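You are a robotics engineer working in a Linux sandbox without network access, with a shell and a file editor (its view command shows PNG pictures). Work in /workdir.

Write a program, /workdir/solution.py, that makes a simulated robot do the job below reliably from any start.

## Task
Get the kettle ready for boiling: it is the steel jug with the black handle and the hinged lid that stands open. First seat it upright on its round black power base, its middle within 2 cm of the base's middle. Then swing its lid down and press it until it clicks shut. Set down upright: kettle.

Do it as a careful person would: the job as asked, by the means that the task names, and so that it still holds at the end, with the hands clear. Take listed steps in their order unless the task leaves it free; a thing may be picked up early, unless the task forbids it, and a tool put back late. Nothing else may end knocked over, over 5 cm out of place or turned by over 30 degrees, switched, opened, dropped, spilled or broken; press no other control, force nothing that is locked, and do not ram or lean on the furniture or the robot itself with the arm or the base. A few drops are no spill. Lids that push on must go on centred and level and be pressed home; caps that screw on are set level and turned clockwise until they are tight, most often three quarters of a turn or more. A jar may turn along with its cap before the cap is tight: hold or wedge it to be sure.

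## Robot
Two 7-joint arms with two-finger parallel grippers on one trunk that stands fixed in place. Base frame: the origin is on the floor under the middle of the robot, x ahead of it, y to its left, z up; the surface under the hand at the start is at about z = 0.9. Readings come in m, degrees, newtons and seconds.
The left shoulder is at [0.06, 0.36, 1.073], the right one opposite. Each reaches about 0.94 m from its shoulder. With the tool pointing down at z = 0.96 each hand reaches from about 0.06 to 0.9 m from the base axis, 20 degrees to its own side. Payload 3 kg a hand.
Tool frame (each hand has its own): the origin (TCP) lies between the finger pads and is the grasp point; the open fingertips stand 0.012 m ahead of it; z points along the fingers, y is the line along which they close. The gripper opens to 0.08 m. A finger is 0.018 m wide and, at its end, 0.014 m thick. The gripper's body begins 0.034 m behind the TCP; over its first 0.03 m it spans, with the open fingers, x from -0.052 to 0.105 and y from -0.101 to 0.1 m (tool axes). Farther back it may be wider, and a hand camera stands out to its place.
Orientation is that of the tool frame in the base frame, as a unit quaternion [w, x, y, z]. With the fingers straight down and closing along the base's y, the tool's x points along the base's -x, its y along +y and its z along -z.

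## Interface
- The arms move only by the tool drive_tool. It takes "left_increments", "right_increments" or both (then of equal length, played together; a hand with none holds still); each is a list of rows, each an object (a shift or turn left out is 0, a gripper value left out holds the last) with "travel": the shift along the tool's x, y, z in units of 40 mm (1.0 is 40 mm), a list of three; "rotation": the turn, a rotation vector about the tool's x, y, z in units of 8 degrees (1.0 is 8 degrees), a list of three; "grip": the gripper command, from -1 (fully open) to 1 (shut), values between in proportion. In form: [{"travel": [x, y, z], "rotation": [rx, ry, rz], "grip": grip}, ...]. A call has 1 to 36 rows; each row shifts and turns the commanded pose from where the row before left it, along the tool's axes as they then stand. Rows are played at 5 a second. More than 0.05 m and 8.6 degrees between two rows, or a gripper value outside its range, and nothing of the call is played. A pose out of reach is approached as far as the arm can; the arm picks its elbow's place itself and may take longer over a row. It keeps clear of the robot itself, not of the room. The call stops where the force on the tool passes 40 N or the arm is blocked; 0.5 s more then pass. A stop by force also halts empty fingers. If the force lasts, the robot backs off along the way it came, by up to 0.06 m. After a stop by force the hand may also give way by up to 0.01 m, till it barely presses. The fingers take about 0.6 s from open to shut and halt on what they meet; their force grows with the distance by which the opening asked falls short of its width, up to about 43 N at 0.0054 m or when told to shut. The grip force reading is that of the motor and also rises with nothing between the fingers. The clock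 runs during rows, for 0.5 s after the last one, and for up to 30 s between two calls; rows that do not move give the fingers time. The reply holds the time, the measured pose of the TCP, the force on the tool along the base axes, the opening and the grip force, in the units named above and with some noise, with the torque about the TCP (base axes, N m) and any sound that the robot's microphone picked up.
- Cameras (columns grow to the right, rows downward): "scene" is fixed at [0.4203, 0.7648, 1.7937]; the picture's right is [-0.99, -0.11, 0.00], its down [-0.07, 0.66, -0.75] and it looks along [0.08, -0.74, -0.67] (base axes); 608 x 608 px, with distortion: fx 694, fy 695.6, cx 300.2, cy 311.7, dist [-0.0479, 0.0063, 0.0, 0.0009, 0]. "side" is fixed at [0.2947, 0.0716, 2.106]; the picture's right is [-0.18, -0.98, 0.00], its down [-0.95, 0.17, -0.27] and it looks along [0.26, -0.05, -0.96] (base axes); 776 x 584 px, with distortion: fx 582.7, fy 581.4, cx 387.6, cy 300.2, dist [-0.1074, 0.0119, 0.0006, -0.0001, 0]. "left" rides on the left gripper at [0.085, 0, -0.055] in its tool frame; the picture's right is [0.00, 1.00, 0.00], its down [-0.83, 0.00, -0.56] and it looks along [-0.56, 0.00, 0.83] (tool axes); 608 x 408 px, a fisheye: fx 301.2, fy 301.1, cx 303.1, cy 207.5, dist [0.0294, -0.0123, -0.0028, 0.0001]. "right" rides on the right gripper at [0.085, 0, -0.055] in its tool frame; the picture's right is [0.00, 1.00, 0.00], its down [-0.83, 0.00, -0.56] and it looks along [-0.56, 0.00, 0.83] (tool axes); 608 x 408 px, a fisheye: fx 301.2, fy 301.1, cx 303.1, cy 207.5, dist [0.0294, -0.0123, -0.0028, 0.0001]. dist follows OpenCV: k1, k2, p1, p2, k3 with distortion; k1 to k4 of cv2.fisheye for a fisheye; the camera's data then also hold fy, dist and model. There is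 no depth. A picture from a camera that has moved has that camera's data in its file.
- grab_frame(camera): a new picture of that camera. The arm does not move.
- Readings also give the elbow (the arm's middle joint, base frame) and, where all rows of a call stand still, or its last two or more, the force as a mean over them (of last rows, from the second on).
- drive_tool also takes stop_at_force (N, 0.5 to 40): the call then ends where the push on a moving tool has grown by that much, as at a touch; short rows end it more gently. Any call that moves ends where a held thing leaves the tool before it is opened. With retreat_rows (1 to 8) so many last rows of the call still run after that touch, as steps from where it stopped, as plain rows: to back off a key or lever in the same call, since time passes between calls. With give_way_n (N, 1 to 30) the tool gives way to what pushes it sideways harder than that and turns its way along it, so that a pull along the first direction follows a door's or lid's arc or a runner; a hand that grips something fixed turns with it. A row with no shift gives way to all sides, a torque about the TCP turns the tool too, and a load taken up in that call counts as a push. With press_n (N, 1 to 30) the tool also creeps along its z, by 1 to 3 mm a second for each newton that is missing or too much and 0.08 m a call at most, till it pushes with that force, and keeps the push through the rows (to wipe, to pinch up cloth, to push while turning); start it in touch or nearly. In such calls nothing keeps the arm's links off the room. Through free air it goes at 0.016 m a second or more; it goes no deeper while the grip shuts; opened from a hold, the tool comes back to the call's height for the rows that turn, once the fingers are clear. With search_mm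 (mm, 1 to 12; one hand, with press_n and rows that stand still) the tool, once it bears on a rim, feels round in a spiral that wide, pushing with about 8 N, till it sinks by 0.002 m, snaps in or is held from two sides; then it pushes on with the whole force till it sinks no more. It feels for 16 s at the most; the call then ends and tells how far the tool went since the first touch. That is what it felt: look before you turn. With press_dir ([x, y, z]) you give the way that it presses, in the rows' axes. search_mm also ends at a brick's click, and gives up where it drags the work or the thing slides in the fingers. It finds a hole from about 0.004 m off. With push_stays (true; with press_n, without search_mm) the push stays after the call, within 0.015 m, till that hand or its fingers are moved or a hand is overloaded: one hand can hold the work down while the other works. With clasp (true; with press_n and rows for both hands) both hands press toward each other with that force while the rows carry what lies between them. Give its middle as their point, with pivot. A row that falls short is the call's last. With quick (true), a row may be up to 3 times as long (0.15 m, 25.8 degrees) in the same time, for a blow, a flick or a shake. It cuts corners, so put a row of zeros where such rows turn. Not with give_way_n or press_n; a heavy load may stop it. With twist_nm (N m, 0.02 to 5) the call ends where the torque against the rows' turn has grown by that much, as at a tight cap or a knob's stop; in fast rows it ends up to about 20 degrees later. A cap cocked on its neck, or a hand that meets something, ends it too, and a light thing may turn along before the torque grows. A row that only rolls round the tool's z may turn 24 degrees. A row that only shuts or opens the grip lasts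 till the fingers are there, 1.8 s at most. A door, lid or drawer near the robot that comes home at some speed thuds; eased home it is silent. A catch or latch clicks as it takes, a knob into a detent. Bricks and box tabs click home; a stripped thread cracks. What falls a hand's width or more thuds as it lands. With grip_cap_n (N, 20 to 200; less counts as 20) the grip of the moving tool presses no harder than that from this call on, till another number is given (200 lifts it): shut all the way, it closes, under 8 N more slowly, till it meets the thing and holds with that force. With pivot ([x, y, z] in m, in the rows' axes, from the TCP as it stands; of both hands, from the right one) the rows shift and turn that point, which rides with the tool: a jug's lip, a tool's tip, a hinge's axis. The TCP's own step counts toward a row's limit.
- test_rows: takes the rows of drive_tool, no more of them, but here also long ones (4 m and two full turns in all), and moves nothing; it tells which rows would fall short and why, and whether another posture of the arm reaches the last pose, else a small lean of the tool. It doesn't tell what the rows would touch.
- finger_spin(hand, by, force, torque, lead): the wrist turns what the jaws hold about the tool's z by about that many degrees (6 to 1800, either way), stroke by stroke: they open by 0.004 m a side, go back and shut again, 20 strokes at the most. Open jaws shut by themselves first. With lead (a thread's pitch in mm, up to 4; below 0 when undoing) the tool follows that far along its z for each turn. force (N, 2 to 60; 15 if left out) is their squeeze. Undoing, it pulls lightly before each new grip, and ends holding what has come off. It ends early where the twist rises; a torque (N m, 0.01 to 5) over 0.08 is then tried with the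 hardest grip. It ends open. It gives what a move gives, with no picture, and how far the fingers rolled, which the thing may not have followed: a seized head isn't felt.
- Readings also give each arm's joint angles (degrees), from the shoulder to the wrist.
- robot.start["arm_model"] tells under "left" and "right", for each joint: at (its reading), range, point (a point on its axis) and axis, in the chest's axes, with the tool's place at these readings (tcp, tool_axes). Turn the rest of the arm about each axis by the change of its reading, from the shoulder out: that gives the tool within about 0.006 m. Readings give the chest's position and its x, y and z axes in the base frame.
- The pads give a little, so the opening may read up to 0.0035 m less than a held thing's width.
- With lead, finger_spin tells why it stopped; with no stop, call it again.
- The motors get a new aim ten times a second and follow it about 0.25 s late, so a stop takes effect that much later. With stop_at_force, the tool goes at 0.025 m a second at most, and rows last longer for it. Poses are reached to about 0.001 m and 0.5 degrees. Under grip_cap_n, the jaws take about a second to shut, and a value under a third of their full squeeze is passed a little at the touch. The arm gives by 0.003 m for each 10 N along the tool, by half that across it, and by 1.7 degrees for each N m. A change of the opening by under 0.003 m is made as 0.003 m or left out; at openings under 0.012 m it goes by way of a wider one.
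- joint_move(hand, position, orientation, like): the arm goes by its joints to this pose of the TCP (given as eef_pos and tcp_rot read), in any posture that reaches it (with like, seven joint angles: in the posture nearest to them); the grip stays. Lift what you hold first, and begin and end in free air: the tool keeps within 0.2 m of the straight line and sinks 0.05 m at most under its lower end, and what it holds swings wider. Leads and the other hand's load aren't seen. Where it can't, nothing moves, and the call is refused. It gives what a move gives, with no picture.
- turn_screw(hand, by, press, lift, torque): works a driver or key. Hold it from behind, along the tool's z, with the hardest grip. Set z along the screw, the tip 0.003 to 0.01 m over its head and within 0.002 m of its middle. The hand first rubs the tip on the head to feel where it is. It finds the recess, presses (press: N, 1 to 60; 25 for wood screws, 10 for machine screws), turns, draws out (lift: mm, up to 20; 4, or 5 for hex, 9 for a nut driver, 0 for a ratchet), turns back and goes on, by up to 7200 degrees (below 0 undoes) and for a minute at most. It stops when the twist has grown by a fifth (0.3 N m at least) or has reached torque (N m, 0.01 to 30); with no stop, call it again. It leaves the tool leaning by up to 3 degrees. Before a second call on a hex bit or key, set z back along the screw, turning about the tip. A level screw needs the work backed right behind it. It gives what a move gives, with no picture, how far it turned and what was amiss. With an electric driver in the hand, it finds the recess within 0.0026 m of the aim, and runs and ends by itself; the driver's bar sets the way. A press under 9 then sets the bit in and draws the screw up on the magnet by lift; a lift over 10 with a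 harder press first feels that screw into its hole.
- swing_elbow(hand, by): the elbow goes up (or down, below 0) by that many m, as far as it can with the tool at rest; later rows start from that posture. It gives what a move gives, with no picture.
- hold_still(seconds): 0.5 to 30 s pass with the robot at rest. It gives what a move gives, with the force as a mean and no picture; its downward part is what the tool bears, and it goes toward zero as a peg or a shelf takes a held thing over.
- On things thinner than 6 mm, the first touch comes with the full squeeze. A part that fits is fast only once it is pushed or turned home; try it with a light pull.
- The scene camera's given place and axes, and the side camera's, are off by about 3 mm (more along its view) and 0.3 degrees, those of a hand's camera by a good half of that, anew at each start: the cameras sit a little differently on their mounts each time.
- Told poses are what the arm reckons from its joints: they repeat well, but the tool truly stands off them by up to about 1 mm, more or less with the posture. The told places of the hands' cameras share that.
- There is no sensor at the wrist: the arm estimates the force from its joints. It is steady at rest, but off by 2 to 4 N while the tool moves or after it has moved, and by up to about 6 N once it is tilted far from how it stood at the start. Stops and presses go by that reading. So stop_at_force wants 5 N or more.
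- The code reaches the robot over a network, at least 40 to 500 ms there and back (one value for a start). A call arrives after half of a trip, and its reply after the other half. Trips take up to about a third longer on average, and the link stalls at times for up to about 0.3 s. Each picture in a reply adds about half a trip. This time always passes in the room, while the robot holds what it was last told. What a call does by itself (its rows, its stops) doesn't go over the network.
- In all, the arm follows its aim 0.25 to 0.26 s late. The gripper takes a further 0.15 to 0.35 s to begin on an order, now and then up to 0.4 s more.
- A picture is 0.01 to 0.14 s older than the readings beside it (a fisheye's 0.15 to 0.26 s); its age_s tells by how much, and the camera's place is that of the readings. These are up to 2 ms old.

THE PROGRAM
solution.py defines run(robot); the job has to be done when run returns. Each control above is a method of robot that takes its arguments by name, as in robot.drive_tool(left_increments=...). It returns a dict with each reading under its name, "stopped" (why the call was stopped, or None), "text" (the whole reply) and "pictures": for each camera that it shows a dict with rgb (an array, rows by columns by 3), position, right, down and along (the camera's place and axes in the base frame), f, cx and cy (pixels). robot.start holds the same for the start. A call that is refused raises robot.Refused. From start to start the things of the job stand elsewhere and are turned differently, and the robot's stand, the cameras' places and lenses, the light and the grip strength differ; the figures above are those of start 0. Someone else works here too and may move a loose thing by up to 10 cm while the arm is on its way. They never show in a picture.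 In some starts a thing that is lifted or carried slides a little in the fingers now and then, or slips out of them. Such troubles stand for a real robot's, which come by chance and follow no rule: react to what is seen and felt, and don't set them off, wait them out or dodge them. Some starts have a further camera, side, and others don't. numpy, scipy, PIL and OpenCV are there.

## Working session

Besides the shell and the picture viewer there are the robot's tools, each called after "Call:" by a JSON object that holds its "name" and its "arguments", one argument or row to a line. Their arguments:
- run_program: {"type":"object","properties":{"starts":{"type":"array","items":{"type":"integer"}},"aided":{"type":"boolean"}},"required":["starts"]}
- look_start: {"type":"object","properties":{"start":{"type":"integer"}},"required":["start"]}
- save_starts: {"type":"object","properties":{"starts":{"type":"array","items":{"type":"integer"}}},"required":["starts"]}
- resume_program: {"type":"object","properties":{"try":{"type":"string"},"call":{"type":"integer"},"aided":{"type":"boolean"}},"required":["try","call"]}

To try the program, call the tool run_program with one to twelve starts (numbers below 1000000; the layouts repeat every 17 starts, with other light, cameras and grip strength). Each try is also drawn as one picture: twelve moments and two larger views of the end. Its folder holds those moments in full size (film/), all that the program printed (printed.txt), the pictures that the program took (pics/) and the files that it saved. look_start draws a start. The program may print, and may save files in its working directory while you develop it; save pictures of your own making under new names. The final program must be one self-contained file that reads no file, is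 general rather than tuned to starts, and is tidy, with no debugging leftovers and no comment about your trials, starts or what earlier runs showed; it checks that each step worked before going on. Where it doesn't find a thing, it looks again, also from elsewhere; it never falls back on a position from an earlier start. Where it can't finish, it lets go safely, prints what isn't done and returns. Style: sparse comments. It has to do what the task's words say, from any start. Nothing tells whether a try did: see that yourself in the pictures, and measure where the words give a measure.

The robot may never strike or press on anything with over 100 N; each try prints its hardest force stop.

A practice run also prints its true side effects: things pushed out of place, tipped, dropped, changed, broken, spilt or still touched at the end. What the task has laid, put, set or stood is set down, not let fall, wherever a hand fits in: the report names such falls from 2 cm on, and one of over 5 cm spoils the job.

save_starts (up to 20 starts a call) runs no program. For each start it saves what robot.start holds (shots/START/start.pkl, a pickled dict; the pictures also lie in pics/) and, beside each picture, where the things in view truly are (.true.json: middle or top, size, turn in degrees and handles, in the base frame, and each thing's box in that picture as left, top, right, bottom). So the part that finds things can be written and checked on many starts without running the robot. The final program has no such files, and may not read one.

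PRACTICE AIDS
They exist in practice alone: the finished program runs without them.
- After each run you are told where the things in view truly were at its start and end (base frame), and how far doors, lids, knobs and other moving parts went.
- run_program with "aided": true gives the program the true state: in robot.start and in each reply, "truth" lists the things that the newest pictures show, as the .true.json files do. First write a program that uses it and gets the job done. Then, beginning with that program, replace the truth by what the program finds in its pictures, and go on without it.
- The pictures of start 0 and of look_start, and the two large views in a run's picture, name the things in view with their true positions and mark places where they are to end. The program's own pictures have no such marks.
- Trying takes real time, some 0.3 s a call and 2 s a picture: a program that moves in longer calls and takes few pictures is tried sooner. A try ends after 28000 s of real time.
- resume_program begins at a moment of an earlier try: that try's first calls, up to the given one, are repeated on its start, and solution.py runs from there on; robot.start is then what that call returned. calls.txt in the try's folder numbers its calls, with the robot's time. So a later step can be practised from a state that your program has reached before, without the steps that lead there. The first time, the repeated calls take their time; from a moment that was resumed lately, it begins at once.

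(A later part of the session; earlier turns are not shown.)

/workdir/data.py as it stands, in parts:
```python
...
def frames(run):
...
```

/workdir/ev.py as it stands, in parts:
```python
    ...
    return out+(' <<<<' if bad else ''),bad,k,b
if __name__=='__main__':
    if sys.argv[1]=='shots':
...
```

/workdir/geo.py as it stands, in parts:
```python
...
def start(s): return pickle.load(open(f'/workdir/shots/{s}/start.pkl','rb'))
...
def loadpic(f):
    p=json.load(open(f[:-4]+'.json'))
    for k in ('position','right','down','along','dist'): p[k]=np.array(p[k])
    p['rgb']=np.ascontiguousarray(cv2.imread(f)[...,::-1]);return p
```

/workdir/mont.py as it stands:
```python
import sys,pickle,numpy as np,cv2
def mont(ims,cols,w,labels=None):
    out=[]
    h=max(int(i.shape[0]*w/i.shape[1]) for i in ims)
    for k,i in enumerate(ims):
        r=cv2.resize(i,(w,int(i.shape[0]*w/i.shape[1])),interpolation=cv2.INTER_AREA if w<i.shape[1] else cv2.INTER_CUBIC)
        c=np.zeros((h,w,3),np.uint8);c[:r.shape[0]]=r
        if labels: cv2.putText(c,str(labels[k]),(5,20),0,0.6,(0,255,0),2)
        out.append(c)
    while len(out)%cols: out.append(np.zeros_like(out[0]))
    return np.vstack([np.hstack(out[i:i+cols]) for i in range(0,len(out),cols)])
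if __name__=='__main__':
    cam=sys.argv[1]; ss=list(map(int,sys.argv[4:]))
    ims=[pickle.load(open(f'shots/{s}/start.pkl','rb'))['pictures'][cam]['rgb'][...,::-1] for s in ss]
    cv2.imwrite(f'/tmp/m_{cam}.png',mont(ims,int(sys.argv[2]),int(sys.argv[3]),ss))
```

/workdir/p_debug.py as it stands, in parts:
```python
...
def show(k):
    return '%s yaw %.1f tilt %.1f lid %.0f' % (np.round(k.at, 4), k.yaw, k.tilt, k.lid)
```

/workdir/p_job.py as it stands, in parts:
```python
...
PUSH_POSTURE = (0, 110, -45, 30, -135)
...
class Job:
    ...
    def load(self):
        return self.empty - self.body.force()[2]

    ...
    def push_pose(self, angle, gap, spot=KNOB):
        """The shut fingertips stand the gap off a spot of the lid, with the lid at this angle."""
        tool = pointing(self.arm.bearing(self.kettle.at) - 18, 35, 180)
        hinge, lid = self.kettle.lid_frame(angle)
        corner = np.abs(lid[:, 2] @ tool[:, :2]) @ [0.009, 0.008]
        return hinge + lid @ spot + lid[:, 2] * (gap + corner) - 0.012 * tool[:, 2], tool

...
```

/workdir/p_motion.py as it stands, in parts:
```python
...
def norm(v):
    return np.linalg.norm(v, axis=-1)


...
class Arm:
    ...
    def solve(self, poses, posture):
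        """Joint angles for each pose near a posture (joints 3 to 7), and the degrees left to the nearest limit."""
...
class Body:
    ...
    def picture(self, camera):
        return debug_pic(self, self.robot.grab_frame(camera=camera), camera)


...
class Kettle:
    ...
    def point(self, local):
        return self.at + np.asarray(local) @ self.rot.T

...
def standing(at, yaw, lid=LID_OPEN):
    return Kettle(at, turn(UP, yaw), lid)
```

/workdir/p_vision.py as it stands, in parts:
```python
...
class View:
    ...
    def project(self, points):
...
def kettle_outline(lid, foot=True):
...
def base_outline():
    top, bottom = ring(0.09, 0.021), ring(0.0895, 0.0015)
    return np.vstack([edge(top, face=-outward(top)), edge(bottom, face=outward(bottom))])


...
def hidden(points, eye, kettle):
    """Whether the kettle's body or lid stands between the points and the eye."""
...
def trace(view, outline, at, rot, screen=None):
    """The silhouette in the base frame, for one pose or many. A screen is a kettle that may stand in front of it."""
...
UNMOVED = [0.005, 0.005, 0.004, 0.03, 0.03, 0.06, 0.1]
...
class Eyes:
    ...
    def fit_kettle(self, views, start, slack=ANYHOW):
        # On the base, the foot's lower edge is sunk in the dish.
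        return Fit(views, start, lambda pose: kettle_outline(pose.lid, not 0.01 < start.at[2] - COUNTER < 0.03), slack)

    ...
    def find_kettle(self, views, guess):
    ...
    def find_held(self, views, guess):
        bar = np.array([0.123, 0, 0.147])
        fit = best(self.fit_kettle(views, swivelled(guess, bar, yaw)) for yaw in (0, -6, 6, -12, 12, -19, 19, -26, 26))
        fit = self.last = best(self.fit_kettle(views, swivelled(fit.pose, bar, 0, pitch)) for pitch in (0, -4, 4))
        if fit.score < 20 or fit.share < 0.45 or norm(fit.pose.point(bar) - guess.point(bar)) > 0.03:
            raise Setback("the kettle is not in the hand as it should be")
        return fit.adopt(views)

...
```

```bash
cd /workdir && awk '/close_lid/{f=1} f' runs/014_start312/debug.txt | cut -c1-170 | head -90
```

```text
  r change_posture<close_lid 105.4 [ 0.399 -0.2    1.37 ] e 1 0 F [0 1 1] q -8,-67,18,155,117,45,83
  r change_posture<close_lid 111.7 [ 0.4  -0.2   1.37] e 0 0 F [ 0  2 -1] q 35,-52,0,136,-32,56,-137
      driv 113.7 F [0.3, 2.1, -0.9] w 0.0 26.3
  r close_lid<attempt 117.7 [ 0.7   -0.292  1.203] e 1 0 F [-1  0  2] q 20,-4,-17,124,-49,9,-128
   kettle [ 0.8486 -0.1747  0.9222] yaw -137.9 tilt 4.8 lid 82 s82 0.69
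  r close_lid<attempt 121.4 [ 0.742 -0.254  1.201] e 1 0 F [-2  2  4] q 21,4,-15,114,-47,11,-126
  r close_lid<attempt 129.4 [ 0.818 -0.187  1.185] e 1 0 F [-1  2  1] q 22,20,-12,95,-41,16,-127
  r close_lid<attempt 132.7 [ 0.831 -0.176  1.175] e 1 1 F [0 1 1] q 22,23,-11,92,-40,17,-128
      ! drive_tool stopped in row 15 (right hand): the force on the tool changed by as much as was asked; the commanded pose now lies on the row's line, as far along as t
  r close_lid<attempt 136.7 [ 0.831 -0.174  1.163] e 19 0 F [0 2 5] q 23,24,-13,93,-43,15,-124
      hold 138.2 F [0.3, 1.5, 5.6] w 0.0 26.8
  r withdraw<close_lid 143.1 [ 0.439 -0.293  1.318] e 2 0 F [0 2 2] q 30,-58,-10,148,-44,44,-136
   kettle [ 0.8497 -0.1743  0.924 ] yaw -137.7 tilt 5.1 lid 75 s174 0.60
   base [ 0.8455 -0.1719] s30 0.65
   off 0.007166166710479512
SETBACK the lid has not clicked shut
   kettle [ 0.8497 -0.1742  0.9241] yaw -137.7 tilt 5.2 lid 75 s178 0.61
   base [ 0.8456 -0.1722] s31 0.67
      driv 151.2 F [0.3, 2.3, 1.9] w 0.0 26.6
  r close_lid<attempt 154.9 [ 0.7   -0.29   1.206] e 2 0 F [0 1 2] q 22,-4,-19,123,-49,9,-127
   kettle [ 0.8486 -0.1751  0.9209] yaw -138.0 tilt 4.3 lid 2 s90 0.74
  r close_lid<attempt 158.7 [ 0.745 -0.254  1.199] e 1 0 F [-1  2  1] q 23,4,-17,114,-46,11,-127
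  r close_lid<attempt 166.6 [ 0.821 -0.186  1.186] e 1 1 F [-2  0  2] q 24,20,-14,95,-41,16,-127
  r close_lid<attempt 169.9 [ 0.833 -0.175  1.174] e 1 0 F [-2  2  1] q 23,23,-13,91,-40,17,-128
      ! drive_tool stopped in row 16 (right hand): the force on the tool changed by as much as was asked; the commanded pose now lies on the row's line, as far along as t
  r close_lid<attempt 174.1 [ 0.834 -0.176  1.163] e 20 1 F [0 0 4] q 24,24,-14,92,-41,15,-125
      hold 175.5 F [-0.5, 0.2, 4.7] w 0.0 26.4
  r close_lid<attempt 177.0 [ 0.833 -0.176  1.169] e 2 1 F [1 2 1] q 23,24,-12,92,-40,16,-127
      ! drive_tool stopped in row 17 (right hand): the force on the tool changed by as much as was asked; the commanded pose now lies on the row's line, as far along as t
  r close_lid<attempt 181.6 [ 0.834 -0.175  1.163] e 20 1 F [ 0 -1  5] q 23,24,-13,92,-41,15,-126
      hold 183.1 F [0.1, -0.5, 5.0] w 0.0 26.4
  r close_lid<attempt 184.4 [ 0.833 -0.175  1.169] e 2 0 F [ 2  1 -2] q 23,24,-12,92,-40,16,-127
  r close_lid<attempt 189.0 [ 0.834 -0.174  1.162] e 19 1 F [-2 -1 28] q 24,24,-14,92,-44,14,-123
      hold 190.6 F [-1.8, -1.4, 27.8] w 0.0 26.3
  r close_lid<attempt 192.1 [ 0.833 -0.174  1.162] e 8 0 F [-2  2 17] q 23,24,-12,92,-42,16,-126
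  r withdraw<close_lid 197.1 [ 0.443 -0.29   1.317] e 4 1 F [-1  2  2] q 29,-56,-10,148,-42,43,-136
   kettle [ 0.8495 -0.1747  0.9227] yaw -138.4 tilt 4.9 lid 0 s198 0.70
   base [ 0.8454 -0.1724] s32 0.65
   off 0.007128417908067515
SETBACK the lid has not clicked shut
   kettle [ 0.8495 -0.1747  0.9228] yaw -138.5 tilt 4.9 lid 0 s196 0.70
   base [ 0.8453 -0.1721] s30 0.64
      driv 204.9 F [-1.4, 1.7, 1.7] w 0.0 26.7
  r close_lid<attempt 208.3 [ 0.7   -0.288  1.203] e 1 0 F [-1  0 -1] q 20,-4,-16,123,-50,10,-127
   kettle [ 0.848  -0.1757  0.9212] yaw -138.3 tilt 4.4 lid 2 s89 0.73
  r close_lid<attempt 212.1 [ 0.742 -0.252  1.2  ] e 1 0 F [-2  0  2] q 21,4,-15,114,-47,12,-127
  r close_lid<attempt 220.2 [ 0.818 -0.185  1.185] e 1 0 F [-1  0  0] q 22,20,-12,95,-42,16,-127
  r close_lid<attempt 223.4 [ 0.831 -0.175  1.175] e 1 0 F [-2  0  3] q 22,23,-11,92,-41,17,-127
      ! drive_tool stopped in row 16 (right hand): the force on the tool changed by as much as was asked; the commanded pose now lies on the row's line, as far along as t
  r close_lid<attempt 227.6 [ 0.833 -0.174  1.163] e 20 1 F [-1 -1  5] q 23,24,-12,92,-43,15,-124
      hold 229.1 F [-1.9, -0.4, 5.9] w 0.0 27.0
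  r close_lid<attempt 230.5 [ 0.831 -0.175  1.169] e 1 0 F [-2  1  2] q 22,23,-11,92,-42,16,-126
      ! drive_tool stopped in row 17 (right hand): the force on the tool changed by as much as was asked; the commanded pose now lies on the row's line, as far along as t
  r close_lid<attempt 234.8 [ 0.832 -0.175  1.163] e 20 1 F [0 1 6] q 23,24,-13,92,-44,15,-123
      hold 236.2 F [-0.6, 1.2, 6.1] w 0.0 27.2
  r close_lid<attempt 237.6 [ 0.831 -0.174  1.169] e 2 0 F [0 1 2] q 22,23,-11,92,-42,16,-126
  r close_lid<attempt 242.4 [ 0.832 -0.174  1.162] e 19 1 F [ 3  3 27] q 23,24,-13,92,-45,14,-122
      hold 243.8 F [3.1, 2.6, 26.7] w 0.0 27.2
  r close_lid<attempt 245.5 [ 0.832 -0.174  1.162] e 8 1 F [ 2  3 16] q 22,24,-11,92,-42,16,-126
  r withdraw<close_lid 250.3 [ 0.442 -0.287  1.316] e 5 1 F [0 1 2] q 28,-56,-9,148,-42,43,-136
   kettle [ 0.8493 -0.1743  0.9229] yaw -138.8 tilt 4.9 lid 0 s202 0.69
   base [ 0.8454 -0.1723] s30 0.65
   off 0.006948884290762144
SETBACK the lid has not clicked shut
   kettle [ 0.8491 -0.1743  0.9231] yaw -138.8 tilt 4.9 lid 0 s203 0.69
   base [ 0.8453 -0.1721] s32 0.69
      driv 258.0 F [-0.4, 0.5, 2.3] w 0.0 26.5
  r close_lid<attempt 261.4 [ 0.7   -0.287  1.205] e 1 0 F [0 1 0] q 20,-4,-16,123,-49,9,-128
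   kettle [ 0.8483 -0.1755  0.9211] yaw -138.5 tilt 4.4 lid 2 s88 0.73
  r close_lid<attempt 265.2 [ 0.741 -0.253  1.2  ] e 1 0 F [-1  1  2] q 21,4,-15,114,-47,11,-126
  r close_lid<attempt 273.3 [ 0.82  -0.185  1.186] e 1 0 F [-1  2  4] q 22,20,-11,94,-42,17,-127
  r close_lid<attempt 276.7 [ 0.831 -0.174  1.174] e 0 0 F [-1  0  4] q 22,23,-11,92,-42,17,-126
      ! drive_tool stopped in row 16 (right hand): the force on the tool changed by as much as was asked; the commanded pose now lies on the row's line, as far along as t
  r close_lid<attempt 280.8 [ 0.832 -0.175  1.162] e 20 1 F [-1  1  5] q 23,24,-12,92,-44,15,-124
      hold 282.3 F [-1.2, 1.6, 6.2] w 0.0 26.2
  r close_lid<attempt 284.0 [ 0.832 -0.174  1.169] e 1 0 F [-2  2  1] q 22,23,-11,92,-42,16,-126
      ! drive_tool stopped in row 16 (right hand): the force on the tool changed by as much as was asked; the commanded pose now lies on the row's line, as far along as t
  r close_lid<attempt 288.3 [ 0.832 -0.174  1.163] e 20 1 F [-2  1  6] q 22,24,-12,92,-44,15,-123
      hold 289.8 F [-1.2, 0.3, 4.0] w 0.0 27.0
  r close_lid<attempt 291.2 [ 0.832 -0.175  1.17 ] e 1 0 F [0 1 2] q 22,23,-11,92,-43,16,-125
  r close_lid<attempt 296.0 [ 0.833 -0.174  1.162] e 19 2 F [ 2  0 29] q 23,24,-13,92,-46,14,-121
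      hold 297.5 F [2.7, 0.4, 28.9] w 0.0 26.7
  r close_lid<attempt 299.1 [ 0.832 -0.173  1.162] e 9 0 F [ 3  1 20] q 22,24,-11,92,-43,16,-125
  r withdraw<close_lid 304.0 [ 0.443 -0.285  1.319] e 4 1 F [0 0 1] q 28,-56,-8,147,-41,44,-136
   kettle [ 0.8498 -0.1743  0.9226] yaw -139.0 tilt 4.9 lid 0 s201 0.70
   base [ 0.8451 -0.1721] s31 0.66
   off 0.0067794747297512115
SETBACK the lid has not clicked shut
   kettle [ 0.8495 -0.1742  0.9225] yaw -139.0 tilt 4.9 lid 0 s200 0.70
   base [ 0.8451 -0.1723] s31 0.67
```

```bash
cd /workdir && awk '/seat </{f=1} /confirm|let_go/{f=1} f' runs/014_start310/debug.txt | cut -c1-150 | head -70; cat data.py rm.py; ls runs/014_start312/pics | head -70 | tr '\n' ' '
```

```text
  r let_go<attempt 72.4 [ 0.812 -0.282  1.049] e 2 0 F [2 4 0] q -16,32,14,103,122,62,34
   kettle [ 0.9493 -0.147   0.9166] yaw -136.2 tilt 0.2 lid 80 s184 0.76
   base [ 0.9521 -0.1467] s25 0.58
   off 0.0028794018732368077
  r withdraw<change_posture 77.6 [ 0.442 -0.283  1.321] e 3 0 F [ 3  4 -1] q -18,-57,8,158,110,62,74
  r change_posture<close_lid 79.0 [ 0.4  -0.2   1.37] e 1 0 F [ 4  3 -1] q -13,-68,19,155,115,51,87
  r change_posture<close_lid 85.0 [ 0.4  -0.2   1.37] e 0 0 F [3 2 0] q 35,-53,0,136,-32,56,-137
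      driv 87.0 F [2.8, 2.0, 0.2] w 0.0 14.3
  r close_lid<attempt 91.4 [ 0.827 -0.256  1.212] e 1 0 F [2 2 0] q 13,18,-7,96,-31,15,-142
   kettle [ 0.9504 -0.1472  0.9139] yaw -136.1 tilt 0.5 lid 82 s69 0.60
  r close_lid<attempt 93.6 [ 0.869 -0.216  1.202] e 1 0 F [3 2 2] q 15,27,-6,83,-31,18,-140
  r close_lid<attempt 97.6 [ 0.908 -0.177  1.202] e 1 0 F [3 2 0] q 16,38,-4,66,-28,26,-142
  r close_lid<attempt 100.5 [ 0.918 -0.144  1.156] e 0 1 F [4 2 0] q 19,44,-7,62,-31,25,-137
      ! drive_tool stopped in row 20 (right hand): the force on the tool changed by as much as was asked; the commanded pose now lies on the row's lin
  r close_lid<attempt 105.2 [ 0.916 -0.144  1.137] e 14 1 F [1 2 4] q 19,44,-8,64,-32,22,-134
      hold 106.3 F [1.3, 1.7, 3.7] w 0.0 14.0
  r close_lid<attempt 107.7 [ 0.918 -0.144  1.15 ] e 1 0 F [1 2 0] q 19,44,-7,62,-31,24,-136
  r close_lid<attempt 112.0 [ 0.915 -0.143  1.136] e 14 1 F [-2  2 18] q 19,44,-8,65,-33,21,-134
      hold 113.1 F [-1.6, 2.1, 17.6] w 0.0 14.6
  r close_lid<attempt 114.5 [ 0.92  -0.145  1.138] e 13 1 F [0 2 2] q 18,45,-6,62,-31,25,-137
  r close_lid<attempt 117.1 [ 0.916 -0.145  1.136] e 13 1 F [ 0  2 17] q 19,44,-8,65,-33,21,-134
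      hold 118.2 F [-0.4, 2.5, 17.2] w 0.0 14.3
  r close_lid<attempt 119.6 [ 0.92  -0.144  1.138] e 13 1 F [2 2 2] q 18,45,-6,62,-32,25,-136
  r withdraw<close_lid 125.0 [ 0.44  -0.256  1.322] e 2 0 F [ 2  2 -1] q 29,-54,-5,146,-41,44,-133
   kettle [ 0.9499 -0.1461  0.9166] yaw -136.2 tilt 0.2 lid 1 s172 0.69
   base [ 0.9545 -0.1459] s30 0.60
   off 0.004903421296156265
SETBACK the lid has not clicked shut
   kettle [ 0.9501 -0.146   0.9165] yaw -136.2 tilt 0.2 lid 1 s165 0.68
   base [ 0.955  -0.1452] s24 0.57
      driv 127.8 F [1.6, 1.4, -0.9] w 0.0 14.2
  r close_lid<attempt 131.8 [ 0.826 -0.253  1.212] e 1 0 F [2 2 0] q 12,17,-6,96,-32,15,-141
   kettle [ 0.9511 -0.1471  0.912 ] yaw -135.9 tilt 0.4 lid 7 s70 0.67
  r close_lid<attempt 134.0 [ 0.868 -0.216  1.2  ] e 1 0 F [2 2 0] q 14,27,-6,83,-32,18,-140
  r close_lid<attempt 138.0 [ 0.909 -0.179  1.199] e 1 0 F [2 1 1] q 15,38,-4,66,-29,26,-142
  r close_lid<attempt 140.9 [ 0.917 -0.144  1.154] e 1 0 F [ 3  1 -1] q 18,44,-6,62,-31,25,-137
      ! drive_tool stopped in row 19 (right hand): the force on the tool changed by as much as was asked; the commanded pose now lies on the row's lin
  r close_lid<attempt 145.3 [ 0.918 -0.144  1.138] e 17 0 F [2 2 1] q 18,44,-7,64,-33,23,-135
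      hold 146.4 F [1.2, 1.7, 1.7] w 0.0 14.7
  r close_lid<attempt 147.6 [ 0.918 -0.146  1.148] e 2 0 F [ 2  1 -2] q 18,44,-6,63,-32,24,-136
  r close_lid<attempt 151.8 [ 0.916 -0.142  1.137] e 16 1 F [ 0  2 17] q 19,44,-8,65,-34,22,-133
      hold 152.9 F [-0.6, 2.0, 17.2] w 0.0 14.2
  r close_lid<attempt 154.3 [ 0.919 -0.145  1.138] e 12 1 F [1 2 5] q 18,45,-5,62,-32,24,-136
  r close_lid<attempt 157.1 [ 0.916 -0.144  1.136] e 15 1 F [ 0  2 23] q 18,44,-7,65,-34,21,-134
      hold 158.2 F [-0.3, 2.5, 23.2] w 0.0 14.4
  r close_lid<attempt 159.6 [ 0.919 -0.145  1.138] e 12 1 F [ 2  3 10] q 18,45,-5,62,-32,25,-136
  r withdraw<close_lid 165.0 [ 0.442 -0.251  1.32 ] e 3 1 F [1 1 1] q 29,-53,-5,146,-41,44,-132
   kettle [ 0.9495 -0.1455  0.9166] yaw -136.0 tilt 0.2 lid 2 s170 0.67
   base [ 0.9549 -0.1451] s24 0.57
   off 0.005794338729563617
SETBACK the lid has not clicked shut
   kettle [ 0.9496 -0.1456  0.9165] yaw -135.9 tilt 0.2 lid 2 s171 0.67
   base [ 0.9544 -0.1457] s30 0.61
      driv 167.9 F [0.9, 1.1, 0.5] w 0.0 14.5
  r close_lid<attempt 172.0 [ 0.827 -0.252  1.21 ] e 2 0 F [2 2 0] q 14,18,-8,96,-30,14,-142
   kettle [ 0.948  -0.1505  0.9104] yaw -136.0 tilt 1.6 lid 7 s70 0.67
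  r close_lid<attempt 174.2 [ 0.87  -0.215  1.201] e 1 0 F [ 1  1 -1] q 16,27,-7,82,-30,19,-140
  r close_lid<attempt 178.2 [ 0.91  -0.178  1.201] e 1 0 F [1 2 0] q 16,38,-5,65,-28,26,-142
  r close_lid<attempt 181.1 [ 0.918 -0.144  1.152] e 0 0 F [2 2 0] q 19,44,-7,62,-30,24,-137
      ! drive_tool stopped in row 17 (right hand): the force on the tool changed by as much as was asked; the commanded pose now lies on the row's lin
  r close_lid<attempt 185.2 [ 0.918 -0.144  1.138] e 18 1 F [2 2 2] q 20,44,-8,64,-31,22,-135
      hold 186.2 F [1.6, 1.8, 3.2] w 0.0 14.0
  r close_lid<attempt 187.5 [ 0.918 -0.145  1.147] e 1 0 F [2 1 0] q 19,44,-7,62,-31,24,-137
  r close_lid<attempt 191.9 [ 0.915 -0.143  1.136] e 17 2 F [-2  1 20] q 20,44,-10,65,-33,20,-133
      hold 192.9 F [-1.6, 1.0, 20.0] w 0.0 14.6
  r close_lid<attempt 194.3 [ 0.921 -0.145  1.138] e 10 1 F [1 2 8] q 18,45,-6,61,-31,25,-137
      ! drive_tool None ['heard: click']
  r close_lid<attempt 197.5 [ 0.915 -0.144  1.135] e 16 1 F [-2  2 29] q 20,44,-9,65,-33,21,-132
      hold 198.6 F [-2.0, 1.8, 29.3] w 0.0 14.6
  r withdraw<close_lid 204.0 [ 0.449 -0.254  1.311] e 13 2 F [3 2 0] q 30,-52,-6,146,-42,44,-132
import glob, json, numpy as np, cv2, geo
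from scipy.spatial.transform import Rotation
def load(*files):
    g={}
    exec(''.join(open('/workdir/'+f).read() for f in files), g); g['QUIET']=True
    return g
G=load('p_motion.py','p_debug.py','p_vision.py'); globals().update({k:v for k,v in G.items() if not k.startswith('__')})
def frames(run):
    d=glob.glob(f'/workdir/runs/{run}*')[0]
    fs=sorted(f for f in glob.glob(d+'/pics/*.png') if '/000_' not in f); L=json.load(open(d+'/log.json'))
    out=[]; T={}
    for f,l in zip(fs,L):
        if l['cam']=='right' or not out or l['cam'] in out[-1]['files']: out.append({'run':run,'stage':l['stage'],'files':{},'state':l.get('state'),'n':f.split('/')[-1][:3]})
        out[-1]['files'][l['cam']]=f
        for t in l['truth']: T[t['name']]=t
        if 'kettle' in T: out[-1]['kettle']=true_kettle(T); out[-1]['base']=true_base(T)
    return out
def shot(s):
    T=geo.truth(s)
    return {'run':f'shot{s}','stage':'survey','n':'000','files':{f.split('_')[-1][:-4]:f for f in sorted(glob.glob(f'/workdir/shots/{s}/pics/000_*.png'))},'kettle':true_kettle(T),'base':true_base(T),'state':None}
def views(fr,cams=None): 
    V=[]
    for c,f in fr['files'].items():
        if cams is None or c in cams: V.append(View(geo.loadpic(f))); V[-1].name=c
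    return V
RUNS=['009_start4','009_start8','010_start100','010_start101','010_start102','010_start108','010_start112','010_start113']
def draw(v,k,base=None,size=600,span=0.22,gamma=0.6):
    c=k.point([0.02,0,0.14]) if k is not None else base
    u,w,_=v.project(c); d=norm(c-v.position); r=min(v.picture['f']*span/d,230); s=size/2/r
    if r==230: u,w=304,204
    M=np.array([[s,0,size/2-u*s],[0,s,size/2-w*s]])
    im=cv2.warpAffine(np.ascontiguousarray(v.picture['rgb'][...,::-1]),M,(size,size),flags=cv2.INTER_CUBIC)
    im=(255*(im/255.)**gamma).astype(np.uint8)
    items=[]
    if k is not None:
        o=kettle_outline(k.lid); eye=(v.position-k.at)@k.rot
        X,N,ok=silhouette(o,eye); ok&=~behind_kettle(X,eye,k.lid); items.append((k.point(X)[ok],(N@k.rot.T)[ok],(0,255,0)))
    if base is not None:
        X,N,ok=silhouette(base_outline(),v.position-base); X=X+base
        if k is not None: ok&=~behind_kettle((X-k.at)@k.rot,eye,k.lid)
        items.append((X[ok],N[ok],(0,0,255)))
    for X,N,col in items:
        a,b,_=v.project(X); a2,b2,_=v.project(X+0.005*N)
        for p,q in zip(np.c_[a,b,np.ones(len(a))]@M.T,np.c_[a2,b2,np.ones(len(a))]@M.T):
            if np.abs(p).max()<3000:
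                cv2.line(im,tuple((p*16).astype(int)),tuple((q*16).astype(int)),(255,200,0),1,cv2.LINE_AA,4); cv2.circle(im,tuple((p*16).astype(int)),24,col,-1,cv2.LINE_AA,4)
    return im
import sys,glob,cv2,numpy as np
from mont import mont
d=sys.argv[1]; fs=sorted(glob.glob(f'runs/{d}*/pics/*.png'))
if len(sys.argv)>4: fs=[f for f in fs if any(a in f.split('/')[-1] for a in sys.argv[4:])]
ims=[(255*(cv2.imread(f)/255.)**0.7).astype(np.uint8) for f in fs]
cv2.imwrite('/tmp/c.png',mont(ims,int(sys.argv[2]),int(sys.argv[3]),[f.split('/')[-1][:-4] for f in fs]))
000_left.json 000_left.png 000_right.json 000_right.png 000_scene.json 000_scene.png 000_side.json 000_side.png 001_right.json 001_right.png 002_left.json 002_left.png 003_scene.json 003_scene.png 004_side.json 004_side.png 012_right.json 012_right.png 013_left.json 013_left.png 016_right.json 016_right.png 017_left.json 017_left.png 019_right.json 019_right.png 020_left.json 020_left.png 024_right.json 024_right.png 025_left.json 025_left.png 030_right.json 030_right.png 032_left.json 032_left.png 042_right.json 042_right.png 043_left.json 043_left.png 045_scene.json 045_scene.png 046_side.json 046_side.png 052_right.json 052_right.png 053_left.json 053_left.png 055_scene.json 055_scene.png 056_side.json 056_side.png 066_right.json 066_right.png 067_left.json 067_left.png 068_scene.json 068_scene.png 069_side.json 069_side.png 073_right.json 073_right.png 074_left.json 074_left.png 075_scene.json 075_scene.png 076_side.json 076_side.png 085_right.json 085_right.png 
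```

```bash
cd /workdir && cat > /tmp/r.py <<'E'
import pickle,sys
sys.path.insert(0,'/workdir')
g={}
exec(''.join(open('/workdir/'+f).read() for f in ('p_motion.py','p_debug.py','p_vision.py','p_job.py')),g); globals().update({k:v for k,v in g.items() if not k.startswith('__')})
S=pickle.load(open('/workdir/shots/4/start.pkl','rb'))
class R: start=S
job=Job(R)
print(job.arm.low,job.arm.high,job.arm.shoulder)
for x in (0.9,0.93,0.95,0.97,1.0):
    job.kettle=standing([x,-0.147,0.915],-136)
    for gap in (0.015,):
        p=job.push_pose(0,gap)
        q,m=job.arm.solve([p],PUSH_POSTURE); print(x,p[0],q.round(),m.round(1))
E
python /tmp/r.py; cat fake.py | head -60
```

```text
[-164.  -99. -164.    6. -164.  -33. -209.] [164.  99. 164. 174. 164. 179. 119.] [ 0.06   -0.3599  1.0729]
0.9 [ 0.8995 -0.1373  1.1713] [[  15.   39.    0.   67.  -38.   26. -133.]] [25.5]
0.93 [ 0.9295 -0.1372  1.1713] [[  15.   48.    0.   52.  -33.   30. -139.]] [24.4]
0.95 [ 0.9496 -0.1372  1.1713] [[  16.   60.    0.   32.  -27.   38. -146.]] [3.9]
0.97 [ 0.9696 -0.1371  1.1713] [[  16.   67.    0.   21.  -24.   42. -150.]] [-90.]
1.0 [ 0.9996 -0.1371  1.1713] [[  15.   67.    0.   21.  -23.   41. -151.]] [-90.]
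import sys,os
os.environ['OMP_NUM_THREADS']='1';os.environ['OPENBLAS_NUM_THREADS']='1'
import numpy as np
from scipy.spatial.transform import Rotation
import geo
G={}
exec(compile(''.join(open(f).read() for f in('p_motion.py','p_debug.py','p_truth.py','p_job.py')),'all','exec'),G)
unit,turn,UP,standing,heading,norm=[G[k] for k in 'unit turn UP standing heading norm'.split()]
SHIFT={0:(0,0),1:(.05,-.1),2:(0,-.05),3:(0,0),4:(.05,-.05),5:(0,-.1),6:(-.05,-.1),7:(0,0),8:(0,-.1),9:(-.05,-.05),10:(.05,0),11:(-.1,-.15),12:(0,-.05),13:(-.05,-.05),14:(0,0),15:(.05,-.05),16:(-.05,-.1)}
def fk(A,q):
    R=np.eye(3);t=np.zeros(3);P=np.empty((7,3));X=P.copy()
    d=np.radians(q-A.zero)[:,None,None];Rs=np.eye(3)+np.sin(d)*A.K+(1-np.cos(d))*A.K2
    for i in range(7):
        P[i]=R@A.points[i]+t;X[i]=R@A.axes[i];R=R@Rs[i];t=P[i]-R@A.points[i]
    return R@A.tcp+t,R@A.tool,P,X
def ikstep(A,q,p,R,n=3):
    for it in range(n):
        t,M,P,X=fk(A,q);E=R@M.T
        e=np.r_[p-t,0.15*np.array([E[2,1]-E[1,2],E[0,2]-E[2,0],E[1,0]-E[0,1]])]
        if np.abs(e).max()<2e-4: break
        J=np.hstack([np.cross(X,t-P),0.3*X]).T
        dq=np.degrees(J.T@np.linalg.solve(J@J.T+1e-4*np.eye(6),e))
        q=np.clip(q+dq*min(1,10/np.abs(dq).max()),A.low,A.high)
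    return q
def seg(a,b,r,n): return np.c_[np.linspace(a,b,n),np.full(n,r)]
def spheres(A,q,hand):
    t,R,P,X=fk(A,q);z=R[:,2];s=1 if hand=='right' else -1
    top=P[6]-0.107*z
    return np.vstack([seg(P[0],P[2],.065,5),seg(P[3]-X[3]*.06,P[3]+X[3]*.06,.06,2),seg(P[3],P[4],.06,6),seg(P[4],P[4]+s*X[5]*.08,.052,2),seg(top-z*.035,P[6]-z*.01,.048,4)]),t,R
def boxd(P,lo,hi):
    d=np.maximum(np.array(lo)-P,P-np.array(hi));return norm(np.maximum(d,0))+np.minimum(d.max(-1),0)
HB=[((-.032,-.101,-.1),(.032,.101,-.037)),((-.052,-.02,-.085),(.105,.02,-.04))]
HP=np.array([[x,y,z] for lo,hi in HB for x in np.linspace(lo[0],hi[0],3) for y in np.linspace(lo[1],hi[1],4) for z in(lo[2],hi[2])]+[[0,0,.012]])
a=np.arange(0,360,12.)
BODY=np.vstack([heading(a)*np.interp(z,[.015,.196],[.078,.063])+UP*z for z in np.linspace(0,.196,12)]+[heading(np.array([-60.]*2))*[[.1],[.115]]+UP*.03])
HC=np.array([(62,178),(80,180),(100,181),(113,176),(122,166),(126,152),(127,130),(128,110),(129,90),(130,70),(126,55),(115,44),(78,35)])/1000;HC=np.c_[HC[:,0],0*HC[:,0],HC[:,1]]
LID=np.vstack([heading(a)*r+[-.06,0,h] for r,h in((.06,.006),(.03,.014))]+[[[-.076,0,.03]]])
class Refused(Exception): pass
class Fake:
    fake=True;Refused=Refused
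    def __init__(s,n,rng=None):
        S=geo.start(n);T=geo.truth(n);s.n=n
        s.A={h:G['Arm'](S,h) for h in('left','right')}
        for A in s.A.values(): A.K=np.array([np.cross(np.eye(3),a) for a in A.axes]);A.K2=A.K@A.K
        s.q={h:np.array(S[h+'_joint angles']) for h in s.A};s.w=.08;s.t=0
        s.kettle=standing(np.array(T['kettle']['centre'])+[0,.0312,-.098],-90.);s.base=np.array([*T['kettle base']['centre'][:2],.9])
        s.o=np.array([*SHIFT[n%17],0]);s.held=None;s.worst={};s.moves=[];s.rng=rng
        if rng is not None:
            for _ in range(1000):
                k=s.kettle.at+heading(np.array(rng.uniform(0,360)))*rng.uniform(.05,.1);b=s.base+heading(np.array(rng.uniform(0,360)))*rng.uniform(0,.1)
                j=np.array([.8,.205,.9])+s.o
                if k[0]-s.o[0]>.44 and norm(k-j)>.15 and norm(k-[0,.12,0]-j)>.08 and norm(k-b)>.2 and norm(k-[0,.07,0]-b)>.16 and b[0]-s.o[0]<.9 and b[1]-s.o[1]>-.25 and norm(b-j)>.16 and norm(b[:2]-[.06,-.36])<.92: break
            s.kettle=standing(k,-90+rng.uniform(-15,15));s.base=b
        s.start=dict(S,fake=1);s.start.update(s.reply());s.start['pictures']=S['pictures']
    def reply(s,text=''):
        r={'t':round(s.t,1),'text':text,'stopped':None,'pictures':dict.fromkeys(['left','right','scene','side'])}
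        for h in s.A:
            t,R,_,_=fk(s.A[h],s.q[h]);x,y,z,w=Rotation.from_matrix(R).as_quat()
            r.update({h+'_eef_pos':t,h+'_tcp_rot':[w,x,y,z],h+'_joint angles':s.q[h],h+'_wrist_force':[0,0,0.],h+'_grip_width':s.w,h+'_grasp_force':0})
        floor=.9158 if norm((s.kettle.at-s.base)[:2])<.05 else .9005
```

```bash
cd /workdir && python - <<'E'
import data
from data import *
F=frames.__globals__
import glob,json,geo
d='/workdir/runs/014_start312'
fs=sorted(f for f in glob.glob(d+'/pics/*.png') if '/000_' not in f); L=json.load(open(d+'/log.json'))
for f,l in list(zip(fs,L))[14:50]: print(f.split('/')[-1],l['stage'])
E
```

```text
042_right.png see_held<check_hold
043_left.png see_held<check_hold
045_scene.png see_held<check_hold
046_side.png see_held<check_hold
052_right.png see_held<check_hold
053_left.png see_held<check_hold
055_scene.png see_held<check_hold
056_side.png see_held<check_hold
066_right.png see_held<seat
067_left.png see_held<seat
068_scene.png see_held<seat
069_side.png see_held<seat
073_right.png unmoved<confirm_seat
074_left.png unmoved<confirm_seat
075_scene.png unmoved<confirm_seat
076_side.png unmoved<confirm_seat
085_right.png unmoved<close_lid
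086_left.png unmoved<close_lid
090_right.png close_lid<attempt
091_left.png close_lid<attempt
097_right.png unmoved<confirm_seat
098_left.png unmoved<confirm_seat
100_scene.png unmoved<confirm_seat
101_side.png unmoved<confirm_seat
102_right.png survey<attempt
103_left.png survey<attempt
104_scene.png survey<attempt
105_side.png survey<attempt
108_right.png unmoved<close_lid
109_left.png unmoved<close_lid
113_right.png close_lid<attempt
115_left.png close_lid<attempt
129_right.png unmoved<confirm_seat
130_left.png unmoved<confirm_seat
131_scene.png unmoved<confirm_seat
132_side.png unmoved<confirm_seat
```

```bash
cd /workdir && cat > dv.py <<'E'
"""dev: views of a run's pictures by number; overlay"""
import glob,cv2,numpy as np,geo
from mont import mont
g={}
exec(''.join(open('/workdir/'+f).read() for f in ('p_motion.py','p_debug.py','p_vision.py')),g); g['QUIET']=True
globals().update({k:v for k,v in g.items() if not k.startswith('__')})
def V(run,*ns):
    out=[]
    for n in ns:
        f=glob.glob(f'/workdir/runs/{run}/pics/{n:03d}_*.png')[0]
        v=View(geo.loadpic(f)); v.name=f.split('/')[-1][:-4]; out.append(v)
    return out
class B:
    class robot: start={'pictures':{'scene':0,'side':0}}
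def eyes(): return Eyes(B)
def draw(v,k,base=None,size=500,span=0.22,gamma=0.6):
    c=k.point([0.02,0,0.14]) if base is None else base
    u,w,_=v.project(c); d=norm(c-v.position); r=min(v.picture['f']*span/d,230); s=size/2/r
    if r==230: u,w=304,204
    M=np.array([[s,0,size/2-u*s],[0,s,size/2-w*s]])
    im=cv2.warpAffine(np.ascontiguousarray(v.picture['rgb'][...,::-1]),M,(size,size),flags=cv2.INTER_CUBIC)
    im=(255*(im/255.)**gamma).astype(np.uint8)
    items=[]
    if k is not None:
        X,N,ok=trace(v,kettle_outline(k.lid),k.at,k.rot); ok&=~hidden(X,v.position,k); items.append((X[ok],(0,255,0)))
    if base is not None:
        X,N,ok=trace(v,base_outline(),np.array(base),np.eye(3),k); items.append((X[ok],(0,0,255)))
    for X,col in items:
        if not len(X): continue
        a,b,_=v.project(X)
        for p in np.c_[a,b,np.ones(len(a))]@M.T:
            if np.abs(p).max()<3000: cv2.circle(im,tuple((p*16).astype(int)),20,col,-1,cv2.LINE_AA,4)
    return im
def sheet(vs,k,base=None,cols=2,**kw):
    cv2.imwrite('/tmp/c.png',mont([draw(v,k,base,**kw) for v in vs],cols,500,[v.name for v in vs]))
E
python - <<'E'
from dv import *
vs=V('014_start312',97,98,100,101); E=eyes()
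k=E.find_kettle(V('014_start312',129,130,131,132),standing([.8495,-.1747,.9227],-138,0)); print(show(k))
for lid in (0,79):
    f=E.fit_kettle(vs,Kettle(k.at,k.rot,lid),UNMOVED); print(lid,show(f.pose),f.score,f.share,f.lid_share)
    for v in vs:
        f1=E.fit_kettle([v],Kettle(k.at,k.rot,lid),UNMOVED); print('   ',v.name,round(f1.score),round(f1.share,2),round(f1.lid_share,2))
sheet(vs,f.pose)
E
```

```text
[ 0.8495 -0.1747  0.9227] yaw -138.5 tilt 4.9 lid 0
0 [ 0.85   -0.1744  0.9229] yaw -138.2 tilt 4.9 lid 0 203.2788658440113 0.7105441357546706 0.6880776179142487
    097_right 52 0.67 0.68
    098_left 42 0.58 0.47
    100_scene 50 0.67 0.63
    101_side 56 0.7 0.47
79 [ 0.8497 -0.1744  0.9235] yaw -137.7 tilt 5.0 lid 76 174.1908805668354 0.5985146848992868 0.33183480608157623
    097_right 46 0.59 0.22
    098_left 35 0.57 0.0
    100_scene 48 0.61 0.34
    101_side 47 0.59 0.21
```

View /tmp/c.png

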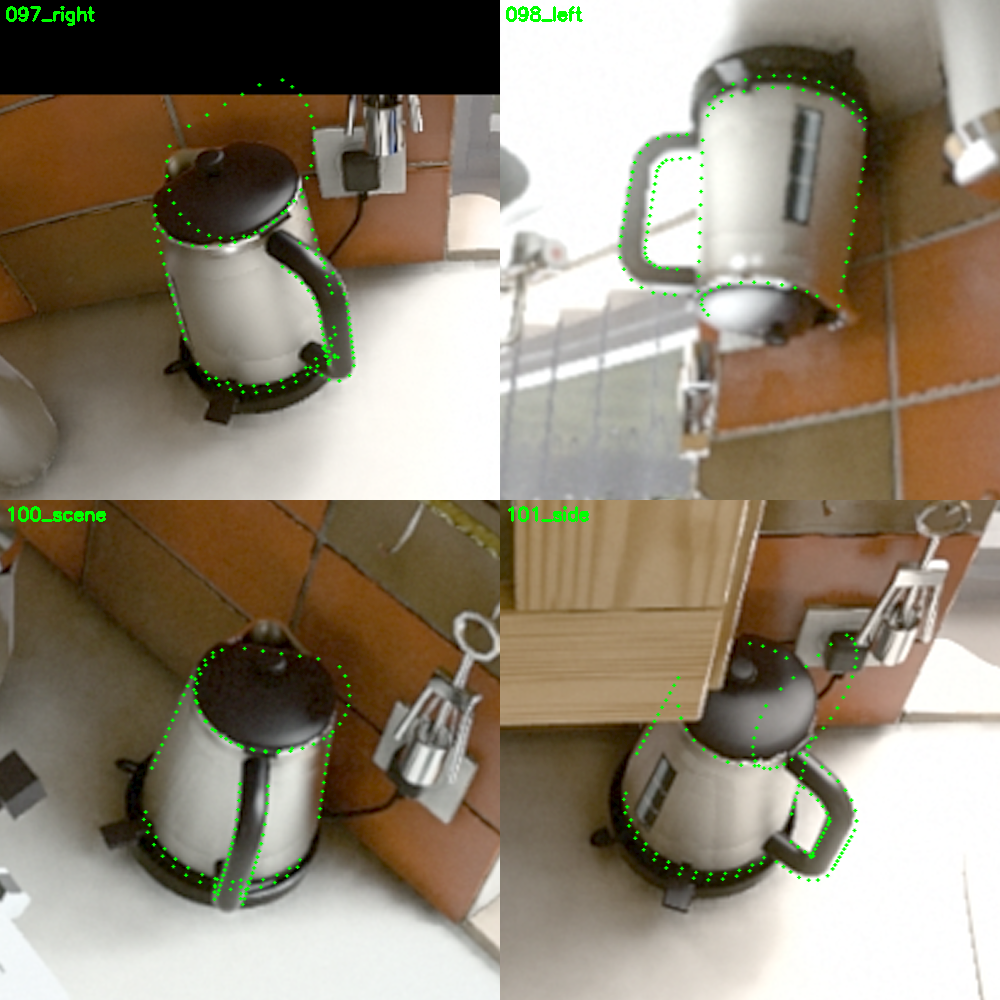

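```bash
cd /workdir && cat > lidev.py <<'E'
import sys,re,json,glob,pickle,os
os.environ['OMP_NUM_THREADS']='1';os.environ['OPENBLAS_NUM_THREADS']='1'
from dv import *
def frames(d):
    fs=sorted(f for f in glob.glob(d+'/pics/*.png') if '/000_' not in f); L=json.load(open(d+'/log.json')); out=[]
    for f,l in zip(fs,L):
        if l['cam']=='right' or not out or l['cam'] in out[-1]['files']: out.append({'stage':l['stage'],'files':{},'n':f.split('/')[-1][:3],'state':l.get('state')})
        out[-1]['files'][l['cam']]=f
    est=[]
    for line in open(d+'/debug.txt'):
        m=re.match(r'\s+(kettle|held) \[(.*)\] yaw (\S+) tilt (\S+) lid (\S+)',line)
        if m: est.append((m[1],standing([float(x) for x in m[2].split()],float(m[3]),float(m[5]))))
    i=0; pushed=False
    for fr in out:
        if fr['stage'].startswith('close_lid'): pushed=True; fr['k']=est[i-1][1]
        else: fr['k']=est[i][1]; i+=1
        fr['open']=not pushed
    return out
def vw(fr):
    o=[]
    for c,f in fr['files'].items(): v=View(geo.loadpic(f)); v.name=c; o.append(v)
    return o
if __name__=='__main__':
    E=eyes()
    for d in sys.argv[1:]:
        n=0
        for fr in frames(d):
            if 'held' in fr['stage']: continue
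            if not fr['open']:
                n+=1
                if n>4: break
            vs=vw(fr); k=E.fit_kettle(vs,Kettle(fr['k'].at,fr['k'].rot,82 if fr['open'] else 0)).pose
            a,b=[E.fit_kettle(vs,Kettle(k.at,k.rot,lid),UNMOVED) for lid in (79,0)]
            print(d[-3:],fr['n'],fr['stage'][:18].replace(' ','_'),int(fr['open']),len(vs),'%.0f %.0f %.2f %.2f'%(a.score,b.score,a.lid_share,b.lid_share),flush=True)
E
(python lidev.py runs/013_start30[0-5] runs/014_start30[6-8] > /tmp/l1.txt &  python lidev.py runs/014_start309 runs/014_start31[0-6] > /tmp/l2.txt; wait); cat /tmp/l1.txt /tmp/l2.txt > /tmp/l.txt; python - <<'E'
import numpy as np
R=[l.split() for l in open('/tmp/l.txt')]
for op in '10':
  for st in sorted(set(r[2] for r in R if r[3]==op)):
    A=np.array([[float(x) for x in r[5:]] for r in R if r[3]==op and r[2]==st])
    d=A[:,0]-A[:,1]
    print(op,st,len(A),'diff',np.sort(d)[[0,1,len(d)//2,-2,-1]],'share',np.sort(A[:,2])[[0,1,len(d)//2,-2,-1]])
E
```

```text
1 survey<attempt 21 diff [40. 41. 72. 92. 98.] share [0.53 0.57 0.68 0.79 0.79]
1 unmoved<close_lid 17 diff [ 7. 12. 21. 42. 44.] share [0.11 0.45 0.66 0.75 0.76]
1 unmoved<confirm_se 17 diff [ 6. 15. 36. 49. 51.] share [0.49 0.52 0.58 0.63 0.67]
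1 unmoved<take 84 diff [27. 30. 42. 58. 59.] share [0.55 0.59 0.72 0.78 0.78]
0 close_lid<attempt 17 diff [-24. -21. -11.  -2.   0.] share [0.   0.   0.12 0.24 0.26]
0 survey<attempt 2 diff [-28. -26. -26. -28. -26.] share [0.21 0.32 0.32 0.21 0.32]
0 unmoved<close_lid 2 diff [-27. -23. -23. -27. -23.] share [0.19 0.23 0.23 0.19 0.23]
0 unmoved<confirm_se 17 diff [-73. -66. -43. -26. -22.] share [0.12 0.13 0.18 0.29 0.33]
```

```bash
cd /workdir && python - <<'E'
from lidev import *
F=frames('runs/014_start309')
fr=[f for f in F if 'held' in f['stage']][1]; print(fr['n'],fr['files'].keys())
vs=vw(fr); E=eyes(); k=E.find_held(vs,fr['k'])
sheet(vs,k,np.array([.614,-.233,.9]),span=0.25)
E
```

```text
040 dict_keys(['right', 'left', 'scene', 'side'])
```

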